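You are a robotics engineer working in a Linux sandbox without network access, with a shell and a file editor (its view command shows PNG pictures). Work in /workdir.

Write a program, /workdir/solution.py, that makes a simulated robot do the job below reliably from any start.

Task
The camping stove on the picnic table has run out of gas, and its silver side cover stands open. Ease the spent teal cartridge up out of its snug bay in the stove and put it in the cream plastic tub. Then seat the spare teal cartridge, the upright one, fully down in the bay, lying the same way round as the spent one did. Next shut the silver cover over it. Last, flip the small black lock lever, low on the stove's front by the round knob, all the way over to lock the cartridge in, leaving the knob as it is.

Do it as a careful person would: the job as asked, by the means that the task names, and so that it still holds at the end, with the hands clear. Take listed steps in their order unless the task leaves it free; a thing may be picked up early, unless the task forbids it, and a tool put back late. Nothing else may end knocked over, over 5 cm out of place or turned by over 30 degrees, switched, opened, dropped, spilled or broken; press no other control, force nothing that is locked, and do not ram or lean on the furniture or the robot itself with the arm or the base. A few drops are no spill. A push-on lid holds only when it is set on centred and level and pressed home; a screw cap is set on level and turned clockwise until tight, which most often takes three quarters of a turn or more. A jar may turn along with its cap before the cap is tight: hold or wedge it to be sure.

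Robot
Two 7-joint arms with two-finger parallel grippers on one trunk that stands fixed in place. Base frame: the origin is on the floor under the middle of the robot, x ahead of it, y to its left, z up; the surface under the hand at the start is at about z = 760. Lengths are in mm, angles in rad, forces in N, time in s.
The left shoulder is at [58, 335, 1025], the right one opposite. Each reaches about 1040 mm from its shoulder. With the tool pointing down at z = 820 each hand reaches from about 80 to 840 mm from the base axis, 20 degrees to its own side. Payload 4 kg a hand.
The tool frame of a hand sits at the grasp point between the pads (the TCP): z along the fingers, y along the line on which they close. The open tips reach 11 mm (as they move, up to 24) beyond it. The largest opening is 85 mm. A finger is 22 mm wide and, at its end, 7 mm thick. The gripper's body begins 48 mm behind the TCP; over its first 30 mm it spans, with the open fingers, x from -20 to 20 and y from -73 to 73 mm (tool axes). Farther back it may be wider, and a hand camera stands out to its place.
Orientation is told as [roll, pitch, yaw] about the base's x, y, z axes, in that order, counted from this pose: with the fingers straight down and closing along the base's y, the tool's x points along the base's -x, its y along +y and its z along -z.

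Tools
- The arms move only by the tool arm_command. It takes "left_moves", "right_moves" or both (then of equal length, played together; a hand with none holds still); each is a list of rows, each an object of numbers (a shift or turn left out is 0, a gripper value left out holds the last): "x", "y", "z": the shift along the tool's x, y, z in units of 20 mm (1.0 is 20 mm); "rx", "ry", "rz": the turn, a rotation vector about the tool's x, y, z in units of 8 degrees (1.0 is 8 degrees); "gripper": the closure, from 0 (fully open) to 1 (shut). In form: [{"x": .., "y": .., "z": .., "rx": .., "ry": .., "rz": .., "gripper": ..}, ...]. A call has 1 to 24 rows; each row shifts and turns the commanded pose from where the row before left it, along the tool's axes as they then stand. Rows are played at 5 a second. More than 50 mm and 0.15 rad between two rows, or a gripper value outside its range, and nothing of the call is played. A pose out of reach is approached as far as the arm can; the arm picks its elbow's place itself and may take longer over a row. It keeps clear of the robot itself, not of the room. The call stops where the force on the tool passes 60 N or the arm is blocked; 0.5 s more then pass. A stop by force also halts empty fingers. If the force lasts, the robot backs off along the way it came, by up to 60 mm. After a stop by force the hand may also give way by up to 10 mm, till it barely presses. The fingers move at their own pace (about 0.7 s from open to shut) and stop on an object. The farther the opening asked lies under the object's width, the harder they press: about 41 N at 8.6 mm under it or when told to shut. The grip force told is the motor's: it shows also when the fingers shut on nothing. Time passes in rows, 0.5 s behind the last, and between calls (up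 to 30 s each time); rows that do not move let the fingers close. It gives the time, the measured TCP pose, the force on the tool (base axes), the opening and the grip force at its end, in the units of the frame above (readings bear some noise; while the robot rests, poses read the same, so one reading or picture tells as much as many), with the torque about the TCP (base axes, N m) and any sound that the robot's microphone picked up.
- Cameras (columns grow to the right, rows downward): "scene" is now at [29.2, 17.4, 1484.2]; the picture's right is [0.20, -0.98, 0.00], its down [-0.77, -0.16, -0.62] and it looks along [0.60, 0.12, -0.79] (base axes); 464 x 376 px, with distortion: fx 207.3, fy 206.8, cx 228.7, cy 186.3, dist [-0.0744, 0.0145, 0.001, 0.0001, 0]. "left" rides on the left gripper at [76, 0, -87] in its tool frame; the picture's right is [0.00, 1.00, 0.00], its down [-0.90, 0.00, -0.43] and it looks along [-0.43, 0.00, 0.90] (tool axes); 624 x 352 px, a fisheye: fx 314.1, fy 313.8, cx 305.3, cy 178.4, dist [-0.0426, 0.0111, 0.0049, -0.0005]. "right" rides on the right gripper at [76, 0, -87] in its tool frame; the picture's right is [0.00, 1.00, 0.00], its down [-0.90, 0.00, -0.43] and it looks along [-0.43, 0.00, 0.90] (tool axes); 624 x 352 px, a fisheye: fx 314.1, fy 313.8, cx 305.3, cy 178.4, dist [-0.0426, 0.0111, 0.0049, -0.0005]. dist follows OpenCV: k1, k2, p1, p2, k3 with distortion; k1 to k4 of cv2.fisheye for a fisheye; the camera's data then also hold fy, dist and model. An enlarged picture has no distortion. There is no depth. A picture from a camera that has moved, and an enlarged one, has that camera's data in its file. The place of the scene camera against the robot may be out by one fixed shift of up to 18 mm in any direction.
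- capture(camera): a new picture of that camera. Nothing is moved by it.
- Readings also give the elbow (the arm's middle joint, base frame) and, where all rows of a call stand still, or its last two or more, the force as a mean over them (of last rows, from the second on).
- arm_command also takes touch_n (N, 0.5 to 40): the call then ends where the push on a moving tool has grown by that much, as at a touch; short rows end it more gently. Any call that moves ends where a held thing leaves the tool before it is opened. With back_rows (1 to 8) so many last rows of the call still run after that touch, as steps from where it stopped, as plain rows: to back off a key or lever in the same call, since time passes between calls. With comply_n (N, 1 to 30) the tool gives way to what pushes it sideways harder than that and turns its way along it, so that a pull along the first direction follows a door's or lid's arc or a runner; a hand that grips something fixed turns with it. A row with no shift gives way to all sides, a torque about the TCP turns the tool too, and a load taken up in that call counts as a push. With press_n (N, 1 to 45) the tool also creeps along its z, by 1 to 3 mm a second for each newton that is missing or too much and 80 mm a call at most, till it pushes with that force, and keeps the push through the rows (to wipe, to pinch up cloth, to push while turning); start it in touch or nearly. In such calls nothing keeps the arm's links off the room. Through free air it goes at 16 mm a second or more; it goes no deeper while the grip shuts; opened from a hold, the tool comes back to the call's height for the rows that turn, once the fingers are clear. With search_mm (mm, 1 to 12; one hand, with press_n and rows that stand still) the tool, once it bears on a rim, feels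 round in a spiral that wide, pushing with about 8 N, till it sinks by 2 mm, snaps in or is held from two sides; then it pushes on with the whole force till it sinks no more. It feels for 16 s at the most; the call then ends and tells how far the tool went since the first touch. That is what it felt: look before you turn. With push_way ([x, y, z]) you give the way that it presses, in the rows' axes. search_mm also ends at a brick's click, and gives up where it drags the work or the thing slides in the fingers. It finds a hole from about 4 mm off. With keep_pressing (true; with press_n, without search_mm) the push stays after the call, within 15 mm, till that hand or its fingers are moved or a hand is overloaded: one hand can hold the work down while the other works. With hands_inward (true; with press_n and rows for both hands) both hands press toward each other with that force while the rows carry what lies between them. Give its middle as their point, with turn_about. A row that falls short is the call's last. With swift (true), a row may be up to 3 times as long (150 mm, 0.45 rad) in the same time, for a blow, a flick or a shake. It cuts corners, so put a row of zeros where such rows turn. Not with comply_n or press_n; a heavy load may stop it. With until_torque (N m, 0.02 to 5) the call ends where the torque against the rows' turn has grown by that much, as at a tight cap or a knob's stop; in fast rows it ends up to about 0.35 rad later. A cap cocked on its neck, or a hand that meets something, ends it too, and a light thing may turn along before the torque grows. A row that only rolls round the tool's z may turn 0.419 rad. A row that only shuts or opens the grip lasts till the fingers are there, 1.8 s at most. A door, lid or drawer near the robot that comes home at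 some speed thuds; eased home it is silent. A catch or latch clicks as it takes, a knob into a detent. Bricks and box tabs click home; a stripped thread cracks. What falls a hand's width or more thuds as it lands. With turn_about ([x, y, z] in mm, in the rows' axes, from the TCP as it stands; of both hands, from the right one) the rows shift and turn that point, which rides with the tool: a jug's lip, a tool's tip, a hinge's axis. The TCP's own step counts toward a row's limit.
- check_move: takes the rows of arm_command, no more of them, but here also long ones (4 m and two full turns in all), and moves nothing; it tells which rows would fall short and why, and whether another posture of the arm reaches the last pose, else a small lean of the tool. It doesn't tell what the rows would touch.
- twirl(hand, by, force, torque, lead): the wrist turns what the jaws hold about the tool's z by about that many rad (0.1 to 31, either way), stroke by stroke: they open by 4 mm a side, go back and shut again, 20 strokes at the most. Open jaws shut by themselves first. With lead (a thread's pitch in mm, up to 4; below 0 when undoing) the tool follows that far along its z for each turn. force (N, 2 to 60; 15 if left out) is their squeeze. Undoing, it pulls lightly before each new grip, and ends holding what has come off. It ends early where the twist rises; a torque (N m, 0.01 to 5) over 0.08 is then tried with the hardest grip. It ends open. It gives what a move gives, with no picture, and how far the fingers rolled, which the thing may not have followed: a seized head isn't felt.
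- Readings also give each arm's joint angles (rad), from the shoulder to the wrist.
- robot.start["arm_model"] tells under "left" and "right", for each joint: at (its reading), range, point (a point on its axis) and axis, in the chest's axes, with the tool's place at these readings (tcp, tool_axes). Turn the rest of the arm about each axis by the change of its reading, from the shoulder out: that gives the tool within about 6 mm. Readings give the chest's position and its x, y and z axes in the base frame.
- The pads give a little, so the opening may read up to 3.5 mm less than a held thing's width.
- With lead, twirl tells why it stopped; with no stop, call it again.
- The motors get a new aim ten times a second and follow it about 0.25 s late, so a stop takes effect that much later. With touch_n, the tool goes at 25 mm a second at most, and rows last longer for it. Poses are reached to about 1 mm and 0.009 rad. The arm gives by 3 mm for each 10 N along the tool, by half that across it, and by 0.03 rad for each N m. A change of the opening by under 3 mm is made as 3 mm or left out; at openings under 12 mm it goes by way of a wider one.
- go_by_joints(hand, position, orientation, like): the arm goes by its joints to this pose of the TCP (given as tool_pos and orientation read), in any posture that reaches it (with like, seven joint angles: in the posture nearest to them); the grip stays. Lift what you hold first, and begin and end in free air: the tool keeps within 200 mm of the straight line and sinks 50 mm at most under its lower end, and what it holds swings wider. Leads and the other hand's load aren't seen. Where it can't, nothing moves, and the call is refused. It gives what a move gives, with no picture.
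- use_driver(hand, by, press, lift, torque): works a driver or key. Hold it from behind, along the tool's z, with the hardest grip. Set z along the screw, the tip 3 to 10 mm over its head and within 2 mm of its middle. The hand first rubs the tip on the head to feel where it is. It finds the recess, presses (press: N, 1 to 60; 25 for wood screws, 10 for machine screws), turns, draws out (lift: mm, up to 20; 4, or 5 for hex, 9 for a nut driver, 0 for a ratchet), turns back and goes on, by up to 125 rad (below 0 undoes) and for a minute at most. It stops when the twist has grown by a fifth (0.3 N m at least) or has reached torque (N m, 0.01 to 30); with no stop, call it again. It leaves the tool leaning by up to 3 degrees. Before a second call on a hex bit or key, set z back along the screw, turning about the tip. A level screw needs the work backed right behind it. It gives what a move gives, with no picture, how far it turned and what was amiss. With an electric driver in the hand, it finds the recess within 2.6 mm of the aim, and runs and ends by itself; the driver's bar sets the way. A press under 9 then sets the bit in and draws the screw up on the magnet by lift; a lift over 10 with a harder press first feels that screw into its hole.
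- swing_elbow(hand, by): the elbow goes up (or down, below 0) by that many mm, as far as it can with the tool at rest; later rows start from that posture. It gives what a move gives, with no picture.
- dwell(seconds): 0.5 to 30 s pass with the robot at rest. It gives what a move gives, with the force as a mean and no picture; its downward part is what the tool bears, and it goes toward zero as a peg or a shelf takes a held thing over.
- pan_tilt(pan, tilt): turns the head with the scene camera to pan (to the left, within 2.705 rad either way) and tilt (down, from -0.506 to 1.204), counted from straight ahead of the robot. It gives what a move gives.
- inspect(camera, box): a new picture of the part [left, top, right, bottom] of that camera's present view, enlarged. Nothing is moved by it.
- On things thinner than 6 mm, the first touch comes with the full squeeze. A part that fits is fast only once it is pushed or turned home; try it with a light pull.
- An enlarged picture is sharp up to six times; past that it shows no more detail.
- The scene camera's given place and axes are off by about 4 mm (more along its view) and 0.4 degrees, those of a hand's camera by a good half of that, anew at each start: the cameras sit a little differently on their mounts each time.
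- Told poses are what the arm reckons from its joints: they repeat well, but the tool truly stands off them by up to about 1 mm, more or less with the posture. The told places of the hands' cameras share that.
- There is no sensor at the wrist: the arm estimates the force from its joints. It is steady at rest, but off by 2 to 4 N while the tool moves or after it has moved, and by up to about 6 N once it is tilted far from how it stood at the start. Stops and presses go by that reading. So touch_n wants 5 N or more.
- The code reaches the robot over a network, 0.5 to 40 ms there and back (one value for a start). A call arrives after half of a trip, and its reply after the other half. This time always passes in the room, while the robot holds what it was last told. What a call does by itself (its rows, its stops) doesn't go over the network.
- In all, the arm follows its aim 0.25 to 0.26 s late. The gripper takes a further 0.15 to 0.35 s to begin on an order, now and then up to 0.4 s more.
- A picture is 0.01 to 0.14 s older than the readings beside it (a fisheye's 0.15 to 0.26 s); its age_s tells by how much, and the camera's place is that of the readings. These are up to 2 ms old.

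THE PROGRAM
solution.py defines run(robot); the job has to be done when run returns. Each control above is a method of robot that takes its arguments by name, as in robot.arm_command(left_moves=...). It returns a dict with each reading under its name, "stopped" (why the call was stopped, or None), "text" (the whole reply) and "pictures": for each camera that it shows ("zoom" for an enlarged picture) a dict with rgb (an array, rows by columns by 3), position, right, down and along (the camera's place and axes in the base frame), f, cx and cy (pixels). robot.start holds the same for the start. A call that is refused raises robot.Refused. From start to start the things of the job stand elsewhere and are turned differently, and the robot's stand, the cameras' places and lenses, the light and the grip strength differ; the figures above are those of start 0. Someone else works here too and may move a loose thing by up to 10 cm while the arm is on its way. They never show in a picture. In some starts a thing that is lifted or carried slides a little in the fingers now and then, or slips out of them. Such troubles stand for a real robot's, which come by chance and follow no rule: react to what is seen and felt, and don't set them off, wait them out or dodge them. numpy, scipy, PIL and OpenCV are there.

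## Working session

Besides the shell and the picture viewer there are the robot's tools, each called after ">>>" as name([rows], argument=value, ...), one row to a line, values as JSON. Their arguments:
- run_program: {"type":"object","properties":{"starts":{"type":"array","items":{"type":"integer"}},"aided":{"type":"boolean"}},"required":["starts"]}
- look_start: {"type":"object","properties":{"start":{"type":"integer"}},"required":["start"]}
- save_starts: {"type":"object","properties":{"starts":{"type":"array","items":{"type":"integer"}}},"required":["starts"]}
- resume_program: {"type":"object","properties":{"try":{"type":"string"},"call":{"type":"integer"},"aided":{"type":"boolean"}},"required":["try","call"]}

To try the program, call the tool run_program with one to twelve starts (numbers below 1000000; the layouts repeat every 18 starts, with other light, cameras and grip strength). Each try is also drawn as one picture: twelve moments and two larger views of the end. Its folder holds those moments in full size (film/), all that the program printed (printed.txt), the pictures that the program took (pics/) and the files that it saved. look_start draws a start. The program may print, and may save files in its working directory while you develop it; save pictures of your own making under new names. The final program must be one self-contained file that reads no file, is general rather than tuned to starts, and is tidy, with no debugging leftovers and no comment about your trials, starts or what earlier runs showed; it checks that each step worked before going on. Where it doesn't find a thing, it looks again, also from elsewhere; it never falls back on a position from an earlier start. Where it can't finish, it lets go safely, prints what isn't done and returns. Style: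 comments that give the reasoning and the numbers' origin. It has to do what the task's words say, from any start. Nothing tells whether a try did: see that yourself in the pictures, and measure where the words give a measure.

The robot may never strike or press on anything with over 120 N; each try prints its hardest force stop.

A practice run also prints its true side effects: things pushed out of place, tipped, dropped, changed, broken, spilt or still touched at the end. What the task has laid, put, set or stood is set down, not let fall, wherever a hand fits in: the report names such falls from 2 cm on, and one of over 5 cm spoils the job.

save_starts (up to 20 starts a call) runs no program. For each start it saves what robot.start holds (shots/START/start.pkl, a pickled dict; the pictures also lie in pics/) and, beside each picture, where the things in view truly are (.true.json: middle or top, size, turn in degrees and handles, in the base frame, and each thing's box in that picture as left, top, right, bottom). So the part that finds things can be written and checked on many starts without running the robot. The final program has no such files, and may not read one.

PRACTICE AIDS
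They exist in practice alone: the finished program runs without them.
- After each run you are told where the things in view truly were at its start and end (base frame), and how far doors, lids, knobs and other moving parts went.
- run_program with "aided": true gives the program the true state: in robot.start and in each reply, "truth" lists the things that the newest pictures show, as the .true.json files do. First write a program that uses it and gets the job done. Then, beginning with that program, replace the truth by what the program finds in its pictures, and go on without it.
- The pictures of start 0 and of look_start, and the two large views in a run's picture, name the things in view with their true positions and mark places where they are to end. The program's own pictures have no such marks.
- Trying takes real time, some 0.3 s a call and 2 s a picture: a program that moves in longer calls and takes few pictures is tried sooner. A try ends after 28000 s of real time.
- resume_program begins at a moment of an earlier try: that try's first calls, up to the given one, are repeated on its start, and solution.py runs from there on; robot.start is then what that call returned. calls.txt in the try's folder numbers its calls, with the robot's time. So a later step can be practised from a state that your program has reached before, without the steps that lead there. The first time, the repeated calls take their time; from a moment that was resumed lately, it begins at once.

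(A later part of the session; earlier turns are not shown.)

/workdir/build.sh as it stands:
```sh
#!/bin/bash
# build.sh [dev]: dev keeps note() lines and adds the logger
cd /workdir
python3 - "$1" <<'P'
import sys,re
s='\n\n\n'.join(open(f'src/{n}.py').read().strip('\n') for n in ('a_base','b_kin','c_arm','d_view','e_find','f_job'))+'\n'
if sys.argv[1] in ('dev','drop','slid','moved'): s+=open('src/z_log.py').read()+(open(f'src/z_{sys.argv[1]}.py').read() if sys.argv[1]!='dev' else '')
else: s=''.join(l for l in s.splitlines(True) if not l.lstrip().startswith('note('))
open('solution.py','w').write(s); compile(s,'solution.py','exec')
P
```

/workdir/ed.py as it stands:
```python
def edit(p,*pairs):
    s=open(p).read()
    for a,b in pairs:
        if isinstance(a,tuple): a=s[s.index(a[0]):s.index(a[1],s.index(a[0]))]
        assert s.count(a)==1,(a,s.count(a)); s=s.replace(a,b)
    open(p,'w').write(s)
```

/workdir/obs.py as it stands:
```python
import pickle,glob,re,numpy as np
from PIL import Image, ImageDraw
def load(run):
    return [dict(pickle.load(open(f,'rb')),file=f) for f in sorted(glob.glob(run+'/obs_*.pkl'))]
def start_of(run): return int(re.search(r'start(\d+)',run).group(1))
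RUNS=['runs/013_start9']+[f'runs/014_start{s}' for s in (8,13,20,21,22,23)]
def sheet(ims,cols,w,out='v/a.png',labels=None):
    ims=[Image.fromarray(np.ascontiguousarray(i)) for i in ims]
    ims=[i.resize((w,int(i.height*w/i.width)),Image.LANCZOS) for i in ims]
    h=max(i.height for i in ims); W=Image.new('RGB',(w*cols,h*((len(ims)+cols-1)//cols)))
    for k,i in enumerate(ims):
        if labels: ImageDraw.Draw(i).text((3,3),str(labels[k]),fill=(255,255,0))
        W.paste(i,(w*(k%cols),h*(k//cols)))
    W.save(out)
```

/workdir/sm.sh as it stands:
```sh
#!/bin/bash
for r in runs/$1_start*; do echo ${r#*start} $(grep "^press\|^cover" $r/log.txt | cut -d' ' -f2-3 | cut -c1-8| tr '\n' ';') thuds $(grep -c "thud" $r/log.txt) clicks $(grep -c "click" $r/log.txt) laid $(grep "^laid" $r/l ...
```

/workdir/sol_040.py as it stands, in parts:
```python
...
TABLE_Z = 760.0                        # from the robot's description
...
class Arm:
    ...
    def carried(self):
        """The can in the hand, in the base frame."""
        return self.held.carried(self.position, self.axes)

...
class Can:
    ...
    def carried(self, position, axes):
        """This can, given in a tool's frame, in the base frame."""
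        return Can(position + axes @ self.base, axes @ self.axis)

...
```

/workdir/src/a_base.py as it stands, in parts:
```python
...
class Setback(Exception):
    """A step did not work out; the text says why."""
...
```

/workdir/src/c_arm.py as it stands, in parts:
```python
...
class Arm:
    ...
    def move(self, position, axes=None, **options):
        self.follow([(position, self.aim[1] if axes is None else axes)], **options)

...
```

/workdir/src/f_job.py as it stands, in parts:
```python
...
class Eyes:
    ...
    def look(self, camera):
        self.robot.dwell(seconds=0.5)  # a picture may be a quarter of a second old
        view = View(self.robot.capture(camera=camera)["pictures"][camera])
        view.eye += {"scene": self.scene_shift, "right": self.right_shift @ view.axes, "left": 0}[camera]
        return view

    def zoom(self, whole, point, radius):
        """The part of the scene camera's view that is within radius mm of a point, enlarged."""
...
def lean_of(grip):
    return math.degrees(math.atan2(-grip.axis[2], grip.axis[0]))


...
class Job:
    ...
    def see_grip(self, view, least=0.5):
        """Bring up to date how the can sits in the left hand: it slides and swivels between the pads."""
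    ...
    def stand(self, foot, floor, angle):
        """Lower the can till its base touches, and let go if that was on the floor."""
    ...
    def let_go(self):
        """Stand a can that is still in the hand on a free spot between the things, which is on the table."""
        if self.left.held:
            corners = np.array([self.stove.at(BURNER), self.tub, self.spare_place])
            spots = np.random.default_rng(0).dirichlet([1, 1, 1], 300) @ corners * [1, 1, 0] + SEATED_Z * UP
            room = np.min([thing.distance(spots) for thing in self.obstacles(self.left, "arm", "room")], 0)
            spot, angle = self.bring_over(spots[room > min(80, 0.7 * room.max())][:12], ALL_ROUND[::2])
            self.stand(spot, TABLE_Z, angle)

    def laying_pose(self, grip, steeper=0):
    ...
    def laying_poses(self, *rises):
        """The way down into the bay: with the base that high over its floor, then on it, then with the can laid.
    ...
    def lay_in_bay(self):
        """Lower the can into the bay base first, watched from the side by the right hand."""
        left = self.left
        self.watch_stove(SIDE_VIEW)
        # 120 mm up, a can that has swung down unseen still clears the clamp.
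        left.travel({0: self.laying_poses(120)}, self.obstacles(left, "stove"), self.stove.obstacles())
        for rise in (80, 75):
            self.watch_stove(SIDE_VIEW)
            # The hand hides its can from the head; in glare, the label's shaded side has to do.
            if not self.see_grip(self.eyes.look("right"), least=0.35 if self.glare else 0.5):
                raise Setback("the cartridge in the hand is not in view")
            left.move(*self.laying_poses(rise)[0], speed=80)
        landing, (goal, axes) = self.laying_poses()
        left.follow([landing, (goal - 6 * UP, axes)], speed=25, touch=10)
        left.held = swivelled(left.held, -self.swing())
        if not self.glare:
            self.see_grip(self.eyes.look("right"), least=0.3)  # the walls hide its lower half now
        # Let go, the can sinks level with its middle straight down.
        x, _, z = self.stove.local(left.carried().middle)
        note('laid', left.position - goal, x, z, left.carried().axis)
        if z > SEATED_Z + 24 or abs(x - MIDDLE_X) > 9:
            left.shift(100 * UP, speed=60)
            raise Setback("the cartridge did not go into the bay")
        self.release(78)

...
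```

```bash
cd /workdir && python3 - <<'P'
from ed import edit
edit('src/f_job.py',
('''        if not self.glare:
            self.see_grip(self.eyes.look("right"), least=0.3)  # the walls hide its lower half now
''','''        self.see_grip(self.eyes.look("right"))  # a can that is down is half hidden; one that has caught is seen
'''))
import obs,glob,numpy as np
from PIL import Image
fs=[f'runs/040_start137/pics/{n}.png' for n in ('138_scene','141_left','145_scene','148_left','152_left','155_scene','158_left','163_left','166_left')]
obs.sheet([np.array(Image.open(x).convert('RGB')) for x in fs],3,520,'v/a.png',[x[23:] for x in fs])
P
ls runs/040_start137/film; sed -n 122,140p runs/040_start137/calls.txt | tr '\n' ';'
```

```text
00_0s.png
01_21s.png
02_44s.png
03_69s.png
04_89s.png
05_115s.png
06_143s.png
07_188s.png
08_214s.png
09_261s.png
10_323s.png
11_402s.png
122 218.0 s dwell;123 218.1 s capture;124 226.3 s go_by_joints;125 227.3 s dwell;126 227.3 s capture;127 230.3 s go_by_joints;128 231.3 s dwell;129 231.4 s capture;130 236.8 s go_by_joints;131 237.9 s dwell;132 237.9 s capture;133 243.4 s go_by_joints;134 247.4 s go_by_joints;135 248.5 s dwell;136 248.5 s capture;137 250.2 s arm_command;138 251.3 s dwell;139 251.3 s capture;140 252.3 s arm_command;
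```

View /workdir/v/a.png

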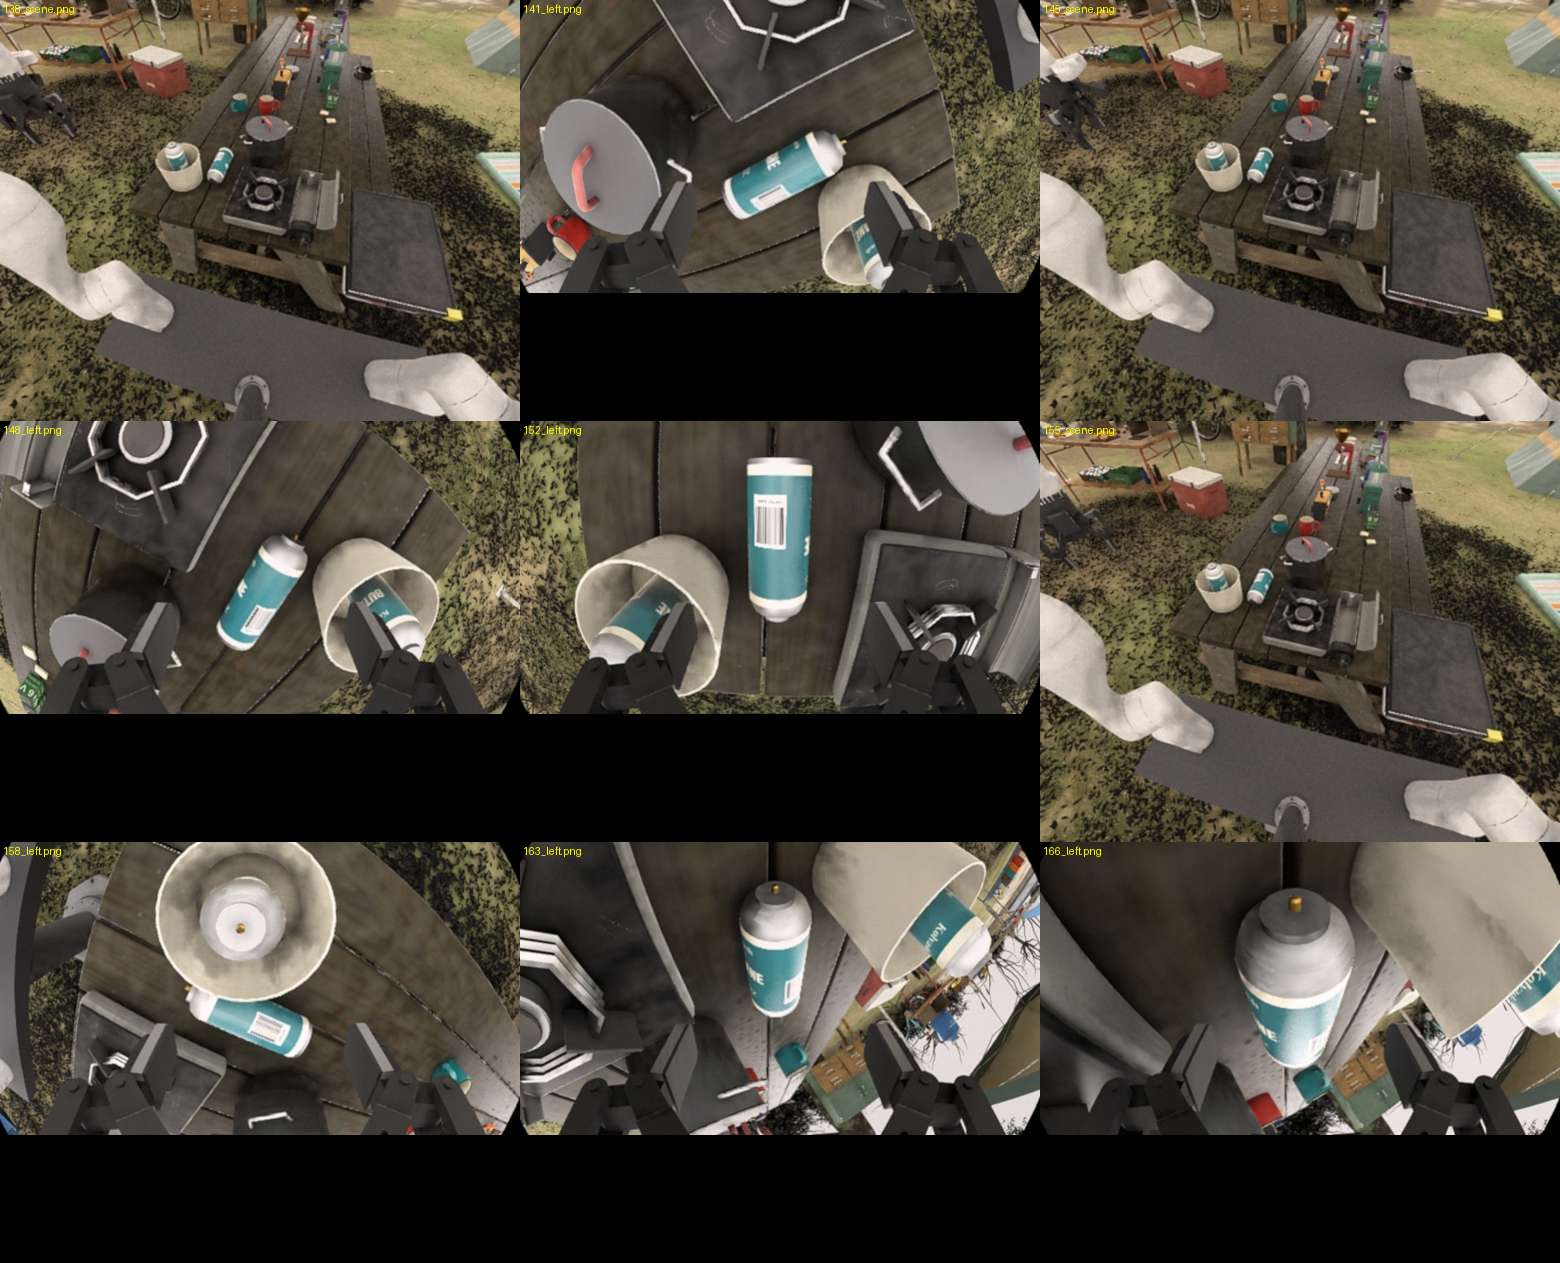

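```bash
cd /workdir && python3 - <<'P'
from ed import edit
edit('src/f_job.py',
('''            self.stand(spot, TABLE_Z, angle)
''','''            self.see_grip(self.eyes.zoom(self.eyes.look("scene"), self.left.carried().middle, 150))
            self.stand(spot, TABLE_Z, angle)
'''))
P
cat src/z_slid.py; ./build.sh slid
```

```text
# ---- development only: take the spare high up, as if it had slid; or have it stood down and gripped anew ----
_pick, _lay, _st = Job.pick_up, Job.lay_in_bay, {}
def pick_up(self, name, grips):
    if name == 'spare' and not _st:
        g = np.random.default_rng(int(abs(self.eyes.robot.start['left_tool_pos'][0]) * 10))
        _st.update(h=g.uniform(122, 140), lean=g.uniform(35, 70), fail=2 * (g.random() < 0.35))
        note('SLID', _st); builtins.print('SLID', _st)
        _pick(self, name, [deep_grip(_st['h'], _st['lean'], 8), deep_grip(_st['h'], 45, 8)])
    else: _pick(self, name, grips)
def lay_in_bay(self):
    if _st.get('fail'):
        _st['fail'] -= 1
        self.view_from(SIDE_VIEW)
        self.left.travel({0: self.laying_poses(120)}, self.obstacles(self.left, "stove"), self.stove.obstacles())
        self.see_grip(self.eyes.look("right"))
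        raise Setback('on purpose')
    _lay(self)
Job.pick_up, Job.lay_in_bay = pick_up, lay_in_bay
```

```bash
cd /workdir && sed -i 's/g.uniform(122, 140)/g.uniform(130, 146)/; s/g.random() < 0.35/g.random() < 0.4/' src/z_slid.py && ./build.sh slid
```

```text
(no output)
```

>>> run_program(starts=[11,143,5,7,10,14], aided=true)

```text
start 11: the program ran to its end; ended at 267 s after 140 calls; force stops 0; side effects: none; picture: runs/042_start11/film.png
truly, at the start (base frame, mm): butane cartridge middle [554.0, -48.0, 809.0], turned -90.0 degrees; mixing tub middle [585.0, 481.0, 823.0], turned -138.0 degrees; butane cartridge middle [770.0, 423.0, 851.0], turned -70.0 degrees; cartridge bay top [557.0, -43.0, 776.0], turned -90.0 degrees; cartridge cover middle [558.0, -132.0, 847.0], turned to 115.0 degrees (shut 0.0, open 115.0); cartridge lock lever middle [389.0, -4.0, 802.0], turned to 0.0 degrees (shut 0.0, open 50.0); stove knob middle [394.0, -50.0, 816.0], turned to 0.0 degrees (shut 0.0, open 160.0); butane stove middle [543.0, 77.0, 807.0], turned -90.0 degrees; pot lid middle [825.0, 178.0, 927.0], turned -135.0 degrees; cartridge clamp middle [672.0, -43.0, 816.0], slid to 0.0 (shut 0.0, open 43.0)
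truly, at the end (base frame, mm): butane cartridge middle [582.0, 478.0, 855.0], turned 7.0 degrees; mixing tub middle [585.0, 481.0, 823.0], turned -137.0 degrees; butane cartridge middle [537.0, -43.0, 809.0], turned 89.0 degrees; cartridge cover middle [558.0, -42.0, 846.0], turned to -0.0 degrees (shut 0.0, open 115.0)
truly, parts that move: cartridge cover turns from 0 (shut) to 115 (open) degrees: 115 at the start, -0 to 115 on the way, -0 at the end; cartridge lock lever turns from 0 (shut) to 50 (open) degrees: 0 at the start, 0 to 50 on the way, 50 at the end; stove knob turns from 0 (shut) to 160 (open) degrees: 0 at the start, 0 to 0 on the way, 0 at the end; cartridge clamp slides from 0 (shut) to 43 (open) mm: 0 at the start, 0 to 43 on the way, 43 at the end
SLID {'h': 142.87788561723448, 'lean': 64.65505600549909, 'fail': 0}
Setback: the spare cartridge is not where it was.
Done.

start 143: the program ran to its end; ended at 258 s after 136 calls; force stops 0; side effects: none; picture: runs/042_start143/film.png
truly, at the start (base frame, mm): butane cartridge middle [504.0, -74.0, 809.0], turned -90.0 degrees; mixing tub middle [548.0, 490.0, 823.0], turned -95.0 degrees; butane cartridge middle [736.0, 369.0, 851.0], turned 95.0 degrees; cartridge bay top [507.0, -69.0, 776.0], turned -90.0 degrees; cartridge cover middle [508.0, -158.0, 847.0], turned to 115.0 degrees (shut 0.0, open 115.0); cartridge lock lever middle [339.0, -30.0, 802.0], turned to 0.0 degrees (shut 0.0, open 50.0); stove knob middle [344.0, -76.0, 816.0], turned to 0.0 degrees (shut 0.0, open 160.0); cartridge clamp middle [622.0, -69.0, 816.0], slid to 0.0 (shut 0.0, open 43.0); butane stove middle [493.0, 51.0, 807.0], turned -90.0 degrees; pot lid middle [775.0,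 152.0, 927.0], turned -135.0 degrees; camp pot middle [775.0, 152.0, 835.0], turned -45.0 degrees
truly, at the end (base frame, mm): butane cartridge middle [547.0, 493.0, 855.0], turned 33.0 degrees; mixing tub middle [548.0, 490.0, 823.0], turned -95.0 degrees; butane cartridge middle [487.0, -70.0, 809.0], turned -90.0 degrees; cartridge bay top [507.0, -69.0, 776.0], turned -90.0 degrees; cartridge cover middle [508.0, -68.0, 846.0], turned to -0.0 degrees (shut 0.0, open 115.0); cartridge lock lever middle [339.0, -30.0, 790.0], turned to 50.0 degrees (shut 0.0, open 50.0)
truly, parts that move: cartridge cover turns from 0 (shut) to 115 (open) degrees: 115 at the start, -0 to 115 on the way, -0 at the end; cartridge lock lever turns from 0 (shut) to 50 (open) degrees: 0 at the start, 0 to 50 on the way, 50 at the end; stove knob turns from 0 (shut) to 160 (open) degrees: 0 at the start, 0 to 0 on the way, 0 at the end; cartridge clamp slides from 0 (shut) to 43 (open) mm: 0 at the start, 0 to 43 on the way, 43 at the end
SLID {'h': 135.62247110392727, 'lean': 47.42281716371979, 'fail': 0}
Setback: the spare cartridge is not where it was.
Done.

start 5: the program ran to its end; ended at 372 s after 195 calls; force stops 0; side effects: none; picture: runs/042_start5/film.png
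truly, at the start (base frame, mm): butane cartridge middle [504.0, -122.0, 809.0], turned -90.0 degrees; mixing tub middle [492.0, 395.0, 823.0], turned -6.0 degrees; butane cartridge middle [712.0, 370.0, 851.0], turned -10.0 degrees; cartridge bay top [507.0, -117.0, 776.0], turned -90.0 degrees; cartridge cover middle [508.0, -206.0, 847.0], turned to 115.0 degrees (shut 0.0, open 115.0); cartridge lock lever middle [339.0, -78.0, 802.0], turned to 0.0 degrees (shut 0.0, open 50.0); stove knob middle [344.0, -124.0, 816.0], turned to 0.0 degrees (shut 0.0, open 160.0); butane stove middle [493.0, 3.0, 807.0], turned -90.0 degrees; cartridge clamp middle [622.0, -117.0, 816.0], slid to 0.0 (shut 0.0, open 43.0); pot lid middle [775.0, 104.0, 927.0], turned -135.0 degrees
truly, at the end (base frame, mm): butane cartridge middle [489.0, 396.0, 855.0], turned -27.0 degrees; mixing tub middle [492.0, 395.0, 823.0], turned -6.0 degrees; butane cartridge middle [487.0, -118.0, 809.0], turned 90.0 degrees; cartridge bay top [507.0, -117.0, 776.0], turned -90.0 degrees; cartridge cover middle [508.0, -116.0, 846.0], turned to -0.0 degrees (shut 0.0, open 115.0)
truly, parts that move: cartridge cover turns from 0 (shut) to 115 (open) degrees: 115 at the start, -0 to 115 on the way, -0 at the end; cartridge lock lever turns from 0 (shut) to 50 (open) degrees: 0 at the start, 0 to 50 on the way, 50 at the end; stove knob turns from 0 (shut) to 160 (open) degrees: 0 at the start, 0 to 0 on the way, 0 at the end; cartridge clamp slides from 0 (shut) to 43 (open) mm: 0 at the start, 0 to 43 on the way, 43 at the end
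SLID {'h': 136.49918649981183, 'lean': 37.45183142027342, 'fail': 0}
Setback: the cartridge did not go into the bay.
Setback: the stove is not in view.
Setback: the spare cartridge does not lie in the bay.
Setback: the cartridge slipped out of the left hand.
Done.

start 7: the program ran to its end; ended at 314 s after 174 calls; force stops 0; side effects: none; picture: runs/042_start7/film.png
truly, at the start (base frame, mm): butane cartridge middle [504.0, -53.0, 809.0], turned -90.0 degrees; mixing tub middle [458.0, 379.0, 823.0], turned 123.0 degrees; butane cartridge middle [720.0, 418.0, 851.0], turned -70.0 degrees; cartridge bay top [507.0, -48.0, 776.0], turned -90.0 degrees; cartridge cover middle [508.0, -137.0, 847.0], turned to 115.0 degrees (shut 0.0, open 115.0); cartridge lock lever middle [339.0, -9.0, 802.0], turned to 0.0 degrees (shut 0.0, open 50.0); stove knob middle [344.0, -55.0, 816.0], turned to 0.0 degrees (shut 0.0, open 160.0); cartridge clamp middle [622.0, -48.0, 816.0], slid to 0.0 (shut 0.0, open 43.0); butane stove middle [493.0, 72.0, 807.0], turned -90.0 degrees; pot lid middle [775.0, 173.0, 927.0], turned -135.0 degrees
truly, at the end (base frame, mm): butane cartridge middle [459.0, 383.0, 855.0], turned -27.0 degrees; mixing tub middle [458.0, 379.0, 823.0], turned 123.0 degrees; butane cartridge middle [487.0, -48.0, 809.0], turned 90.0 degrees; cartridge cover middle [508.0, -47.0, 846.0], turned to -0.0 degrees (shut 0.0, open 115.0); cartridge lock lever middle [339.0, -9.0, 790.0], turned to 50.0 degrees (shut 0.0, open 50.0)
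truly, parts that move: cartridge cover turns from 0 (shut) to 115 (open) degrees: 115 at the start, -0 to 115 on the way, -0 at the end; cartridge lock lever turns from 0 (shut) to 50 (open) degrees: 0 at the start, 0 to 50 on the way, 50 at the end; stove knob turns from 0 (shut) to 160 (open) degrees: 0 at the start, 0 to 0 on the way, 0 at the end; cartridge clamp slides from 0 (shut) to 43 (open) mm: 0 at the start, 0 to 43 on the way, 43 at the end
SLID {'h': 141.80272154353526, 'lean': 61.35081383245007, 'fail': 2}
Setback: the spare cartridge is not where it was.
Setback: on purpose.
Setback: on purpose.
Setback: the spare cartridge does not lie in the bay.
Done.

start 10: the program ran to its end; ended at 314 s after 172 calls; force stops 0; side effects: none; picture: runs/042_start10/film.png
truly, at the start (base frame, mm): butane cartridge middle [454.0, -20.0, 809.0], turned -90.0 degrees; mixing tub middle [428.0, 510.0, 823.0], turned -34.0 degrees; butane cartridge middle [670.0, 451.0, 851.0], turned -70.0 degrees; cartridge bay top [457.0, -15.0, 776.0], turned -90.0 degrees; cartridge cover middle [458.0, -104.0, 847.0], turned to 115.0 degrees (shut 0.0, open 115.0); cartridge lock lever middle [289.0, 24.0, 802.0], turned to 0.0 degrees (shut 0.0, open 50.0); stove knob middle [294.0, -22.0, 816.0], turned to 0.0 degrees (shut 0.0, open 160.0); cartridge clamp middle [572.0, -15.0, 816.0], slid to 0.0 (shut 0.0, open 43.0); butane stove middle [443.0, 105.0, 807.0], turned -90.0 degrees; pot lid middle [725.0, 206.0, 927.0], turned -135.0 degrees; camp pot middle [725.0, 206.0, 835.0], turned -45.0 degrees
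truly, at the end (base frame, mm): butane cartridge middle [428.0, 508.0, 855.0], turned 3.0 degrees; mixing tub middle [428.0, 510.0, 823.0], turned -34.0 degrees; butane cartridge middle [437.0, -18.0, 809.0], turned 90.0 degrees; cartridge cover middle [458.0, -14.0, 846.0], turned to -0.0 degrees (shut 0.0, open 115.0); cartridge lock lever middle [289.0, 24.0, 790.0], turned to 50.0 degrees (shut 0.0, open 50.0)
truly, parts that move: cartridge cover turns from 0 (shut) to 115 (open) degrees: 115 at the start, -0 to 115 on the way, -0 at the end; cartridge lock lever turns from 0 (shut) to 50 (open) degrees: 0 at the start, 0 to 50 on the way, 50 at the end; stove knob turns from 0 (shut) to 160 (open) degrees: 0 at the start, 0 to 0 on the way, 0 at the end; cartridge clamp slides from 0 (shut) to 43 (open) mm: 0 at the start, 0 to 43 on the way, 43 at the end
SLID {'h': 145.3232071202733, 'lean': 43.80320622753253, 'fail': 2}
Setback: on purpose.
Setback: on purpose.
Setback: the spare cartridge does not lie in the bay.
Done.

start 14: the program ran to its end; ended at 327 s after 170 calls; force stops 0; side effects: none; picture: runs/042_start14/film.png
truly, at the start (base frame, mm): butane cartridge middle [504.0, 34.0, 809.0], turned -90.0 degrees; mixing tub middle [495.0, 592.0, 823.0], turned 168.0 degrees; butane cartridge middle [720.0, 505.0, 851.0], turned -70.0 degrees; cartridge cover middle [508.0, -50.0, 847.0], turned to 115.0 degrees (shut 0.0, open 115.0); cartridge lock lever middle [339.0, 78.0, 802.0], turned to 0.0 degrees (shut 0.0, open 50.0); stove knob middle [344.0, 32.0, 816.0], turned to 0.0 degrees (shut 0.0, open 160.0); cartridge clamp middle [622.0, 39.0, 816.0], slid to 0.0 (shut 0.0, open 43.0); butane stove middle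 [493.0, 159.0, 807.0], turned -90.0 degrees
truly, at the end (base frame, mm): butane cartridge middle [494.0, 588.0, 855.0], turned 20.0 degrees; mixing tub middle [495.0, 592.0, 823.0], turned 168.0 degrees; butane cartridge middle [487.0, 41.0, 809.0], turned 90.0 degrees; cartridge cover middle [508.0, 40.0, 846.0], turned to -0.0 degrees (shut 0.0, open 115.0); cartridge lock lever middle [339.0, 78.0, 790.0], turned to 50.0 degrees (shut 0.0, open 50.0)
truly, parts that move: cartridge cover turns from 0 (shut) to 115 (open) degrees: 115 at the start, -0 to 115 on the way, -0 at the end; cartridge lock lever turns from 0 (shut) to 50 (open) degrees: 0 at the start, 0 to 50 on the way, 50 at the end; stove knob turns from 0 (shut) to 160 (open) degrees: 0 at the start, 0 to 0 on the way, 0 at the end; cartridge clamp slides from 0 (shut) to 43 (open) mm: 0 at the start, 0 to 43 on the way, 43 at the end
SLID {'h': 138.07342064467042, 'lean': 47.3805081381592, 'fail': 2}
Setback: on purpose.
Setback: on purpose.
Setback: the spare cartridge does not lie in the bay.
Done.
```

```bash
cd /workdir && cp sol_040.py solution.py; for r in runs/042_*; do echo == $r; sed -n '/^SLID/,$p' $r/log.txt | grep "^SLID\|^grip\|^laid\|Setback\|^floor\|^located\|thud" | sed 's/ was.*//' | cut -c1-120; done
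```

```text
== runs/042_start10
SLID {'h': 145.3232071202733, 'lean': 43.80320622753253, 'fail': 2}
grip [-37.39  -0.    52.8 ] 44.9 0.97
Setback: on purpose.
grip [-36.87  -0.    52.9 ] 45.2 0.95
Setback: on purpose.
grip [-36.47   0.    56.6 ] 48.6 0.85
floor [644.22 408.2  757.54]
located spare [645.15 409.17 851.  ] [0. 0. 1.]
Setback: the spare cartridge does not lie in the bay.
located spare [645.39 409.34 851.  ] [0. 0. 1.]
grip [-32.7   -0.    40.26] 40.3 0.86
grip [-32.18  -0.    41.18] 40.4 0.87
grip [-32.78   0.    40.24] 38.6 0.55
laid [ 1.5 -0.2 -1.6] -0.1248247030849891 819.1737903950491 [-0.99  0.01  0.12]
located spare [458.79 -18.14 809.  ] [-1.  0.  0.]
== runs/042_start11
SLID {'h': 142.87788561723448, 'lean': 64.65505600549909, 'fail': 0}
Setback: the spare cartridge is not where it
located spare [770.99 423.08 851.  ] [0. 0. 1.]
grip [-13.54   0.    20.38] 35.3 0.85
grip [-13.29  -0.    20.42] 35.5 0.8
grip [-13.49  -0.    20.46] 36.0 0.47
laid [ 1.   -0.28 -1.81] -1.4278579641200329 823.3099407836096 [-0.98  0.01  0.18]
located spare [554.29 -42.57 809.  ] [-1.  0.  0.]
== runs/042_start14
SLID {'h': 138.07342064467042, 'lean': 47.3805081381592, 'fail': 2}
grip [-29.58   0.    45.63] 49.3 0.9
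Setback: on purpose.
grip [-27.91  -0.    45.27] 49.8 0.87
Setback: on purpose.
grip [-29.37  -0.    47.99] 51.7 0.79
floor [597.48 414.18 758.35]
located spare [598.73 415.72 851.  ] [0. 0. 1.]
Setback: the spare cartridge does not lie in the bay.
located spare [598.76 415.61 851.  ] [0. 0. 1.]
grip [-14.65  -0.    20.21] 35.4 0.84
grip [-15.15  -0.    19.77] 35.7 0.78
grip [-13.14  -0.    20.93] 37.1 0.47
laid [-1.27 -0.65 -1.37] -3.878403145252015 824.41499423565 [-0.98  0.01  0.19]
located spare [501.28  43.49 809.  ] [-1.  0.  0.]
== runs/042_start143
SLID {'h': 135.62247110392727, 'lean': 47.42281716371979, 'fail': 0}
Setback: the spare cartridge is not where it
located spare [743.28 370.05 851.  ] [0. 0. 1.]
grip [-13.06  -0.    19.67] 34.1 0.76
grip [-13.73  -0.    20.93] 34.0 0.65
grip [-23.75  -0.     6.82] 24.3 0.38
laid [ 0.56 -0.75 -1.65] -1.745808761362739 822.7064151693169 [-0.99  0.    0.17]
located spare [504.2  -69.94 809.  ] [-1.  0.  0.]
== runs/042_start5
SLID {'h': 136.49918649981183, 'lean': 37.45183142027342, 'fail': 0}
grip [-0.39 -0.   55.57] 91.7 0.74
grip [-1.17 -0.   55.44] 88.7 0.89
grip [ 2.22 -0.   70.39] 85.7 0.38
laid [ 5.29 -0.38 74.92] 4.38471953630673 922.642438068177 [-0.96  0.   -0.29]
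Setback: the cartridge did not go into the bay.
Setback: the stove is not in view.
grip [-9.23 -0.   59.41] 79.7 0.87
floor [614.6  257.84 757.71]
located spare [617.58 261.93 851.  ] [0. 0. 1.]
Setback: the spare cartridge does not lie in the bay.
located spare [617.06 262.07 851.  ] [0. 0. 1.]
Setback: the cartridge slipped out of the left hand.
located spare [621.69 258.9  851.  ] [0. 0. 1.]
grip [-12.87   0.    21.54] 35.3 0.88
grip [-13.43   0.    21.16] 35.0 0.8
grip [-13.78   0.    20.86] 33.1 0.38
laid [-0.29 -1.33 -2.32] -2.53118137508988 822.1404807820804 [-0.99  0.01  0.17]
located spare [ 502.29 -117.27  809.  ] [-1.  0.  0.]
== runs/042_start7
SLID {'h': 141.80272154353526, 'lean': 61.35081383245007, 'fail': 2}
Setback: the spare cartridge is not where it
located spare [724.45 422.08 851.  ] [0. 0. 1.]
grip [-21.24   0.    25.48] 38.4 0.9
Setback: on purpose.
grip [-20.98  -0.    27.51] 38.6 0.91
Setback: on purpose.
grip [-18.54   0.    27.84] 37.7 0.82
floor [679.73 382.53 761.37]
located spare [683.53 388.86 851.  ] [0. 0. 1.]
Setback: the spare cartridge does not lie in the bay.
located spare [683.77 388.84 851.  ] [0. 0. 1.]
grip [-18.1    0.    21.58] 35.3 0.88
grip [-17.35  -0.    22.46] 34.8 0.85
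grip [-18.48  -0.    20.62] 36.0 0.53
laid [-0.24 -1.36 -1.29] -2.318365022397303 825.1392464779102 [-0.98  0.01  0.19]
located spare [504.64 -48.13 809.  ] [-1.    0.01  0.  ]
```

```bash
cd /workdir && grep -h "^grip" runs/032_*/log.txt | sed 's/.*\] \([-0-9]*\)\.[0-9] \([-0-9.]*\) was.*/\1\/\2/' | tr '\n' ' '; echo; ./sm.sh 032 | cut -c1-220; python3 - <<'P'
from ed import edit
edit('src/f_job.py',
('''            left.move(*self.laying_poses(rise)[0], speed=80)
''','''            if lean_of(left.held) > 78:  # its shoulder is then between the fingers' links, where it jams
                raise Setback("the cartridge hangs too steeply to be laid")
            left.move(*self.laying_poses(rise)[0], speed=80)
'''))
P
sed -n '/def lay_in_bay/,/self.release(78)/p' src/f_job.py
```

```text
61/0.67 34/0.83 34/0.79 32/0.5 66/0.21 23/0.23 71/0.19 80/0.82 34/0.85 33/0.78 32/0.46 63/0.83 34/0.77 34/0.78 37/0.82 37/0.77 36/0.44 66/0.83 63/0.86 63/0.86 34/0.56 58/0.84 82/0.74 84/0.77 33/0.55 46/0.81 38/0.82 38/0.83 34/0.73 34/0.67 33/0.34 
106 15 -1.7;15 -5.8;[6.66] 0;15 -5.7;[9.61] 0;15 -1.5;[0.2] 1.;15 -0.5; thuds 1 clicks 1 laid -4.1,824 lean 61/0.67 34/0.83 34/0.79 32/0.5
109 15 -1.5;15 -7.7;[5.01] 0;15 -1.6;[-0.29] ;15 -1.0; thuds 1 clicks 1 laid -2.8,825 lean 66/0.21 23/0.23 71/0.19 80/0.82 34/0.85 33/0.78 32/0.46
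2 15 -1.5;15 -7.0;[6.01] 0;15 -1.4;[-0.07] ;15 -0.1; thuds 1 clicks 1 laid -1.9,820 lean 63/0.83 34/0.77 34/0.78 37/0.82 37/0.77 36/0.44
4 15 -1.7;15 -3.8;[1.81] 1;15 -0.5; thuds 0 clicks 1 laid -2.3,822 lean 66/0.83 63/0.86 63/0.86 34/0.56
5 15 -0.3;15 -6.4;[9.78] 0;15 -1.0;[0.17] 1;15 -0.6; thuds 2 clicks 1 laid -3.7,819 lean 58/0.84 82/0.74 84/0.77 33/0.55
8 15 -0.3;15 -2.5;[-0.02] ;15 -0.0; thuds 1 clicks 1 laid -2.8,824 lean 46/0.81 38/0.82 38/0.83 34/0.73 34/0.67 33/0.34
    def lay_in_bay(self):
        """Lower the can into the bay base first, watched from the side by the right hand."""
        left = self.left
        self.watch_stove(SIDE_VIEW)
        # 120 mm up, a can that has swung down unseen still clears the clamp.
        left.travel({0: self.laying_poses(120)}, self.obstacles(left, "stove"), self.stove.obstacles())
        for rise in (80, 75):
            self.watch_stove(SIDE_VIEW)
            # The hand hides its can from the head; in glare, the label's shaded side has to do.
            if not self.see_grip(self.eyes.look("right"), least=0.35 if self.glare else 0.5):
                raise Setback("the cartridge in the hand is not in view")
            if lean_of(left.held) > 78:  # its shoulder is then between the fingers' links, where it jams
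                raise Setback("the cartridge hangs too steeply to be laid")
            left.move(*self.laying_poses(rise)[0], speed=80)
        landing, (goal, axes) = self.laying_poses()
        left.follow([landing, (goal - 6 * UP, axes)], speed=25, touch=10)
        left.held = swivelled(left.held, -self.swing())
        self.see_grip(self.eyes.look("right"))  # a can that is down is half hidden; one that has caught is seen
        # Let go, the can sinks level with its middle straight down.
        x, _, z = self.stove.local(left.carried().middle)
        note('laid', left.position - goal, x, z, left.carried().axis)
        if z > SEATED_Z + 24 or abs(x - MIDDLE_X) > 9:
            left.shift(100 * UP, speed=60)
            raise Setback("the cartridge did not go into the bay")
        self.release(78)
```

```bash
cd /workdir && python3 - <<'P'
from ed import edit
edit('src/f_job.py',
('''> 78:  # its shoulder is then between the fingers' links, where it jams''','''> 85:  # in line with the fingers, it would be pushed end on, not swivelled back'''))
P
./build.sh final && awk 'length>120{print FNR": "$0}' solution.py; grep -n "note(\|truth\|pickle" solution.py; cp solution.py sol_043.py; md5sum solution.py
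```

```text
0ee9192ae63ace9e3eda37a8be4e9e37  solution.py
```

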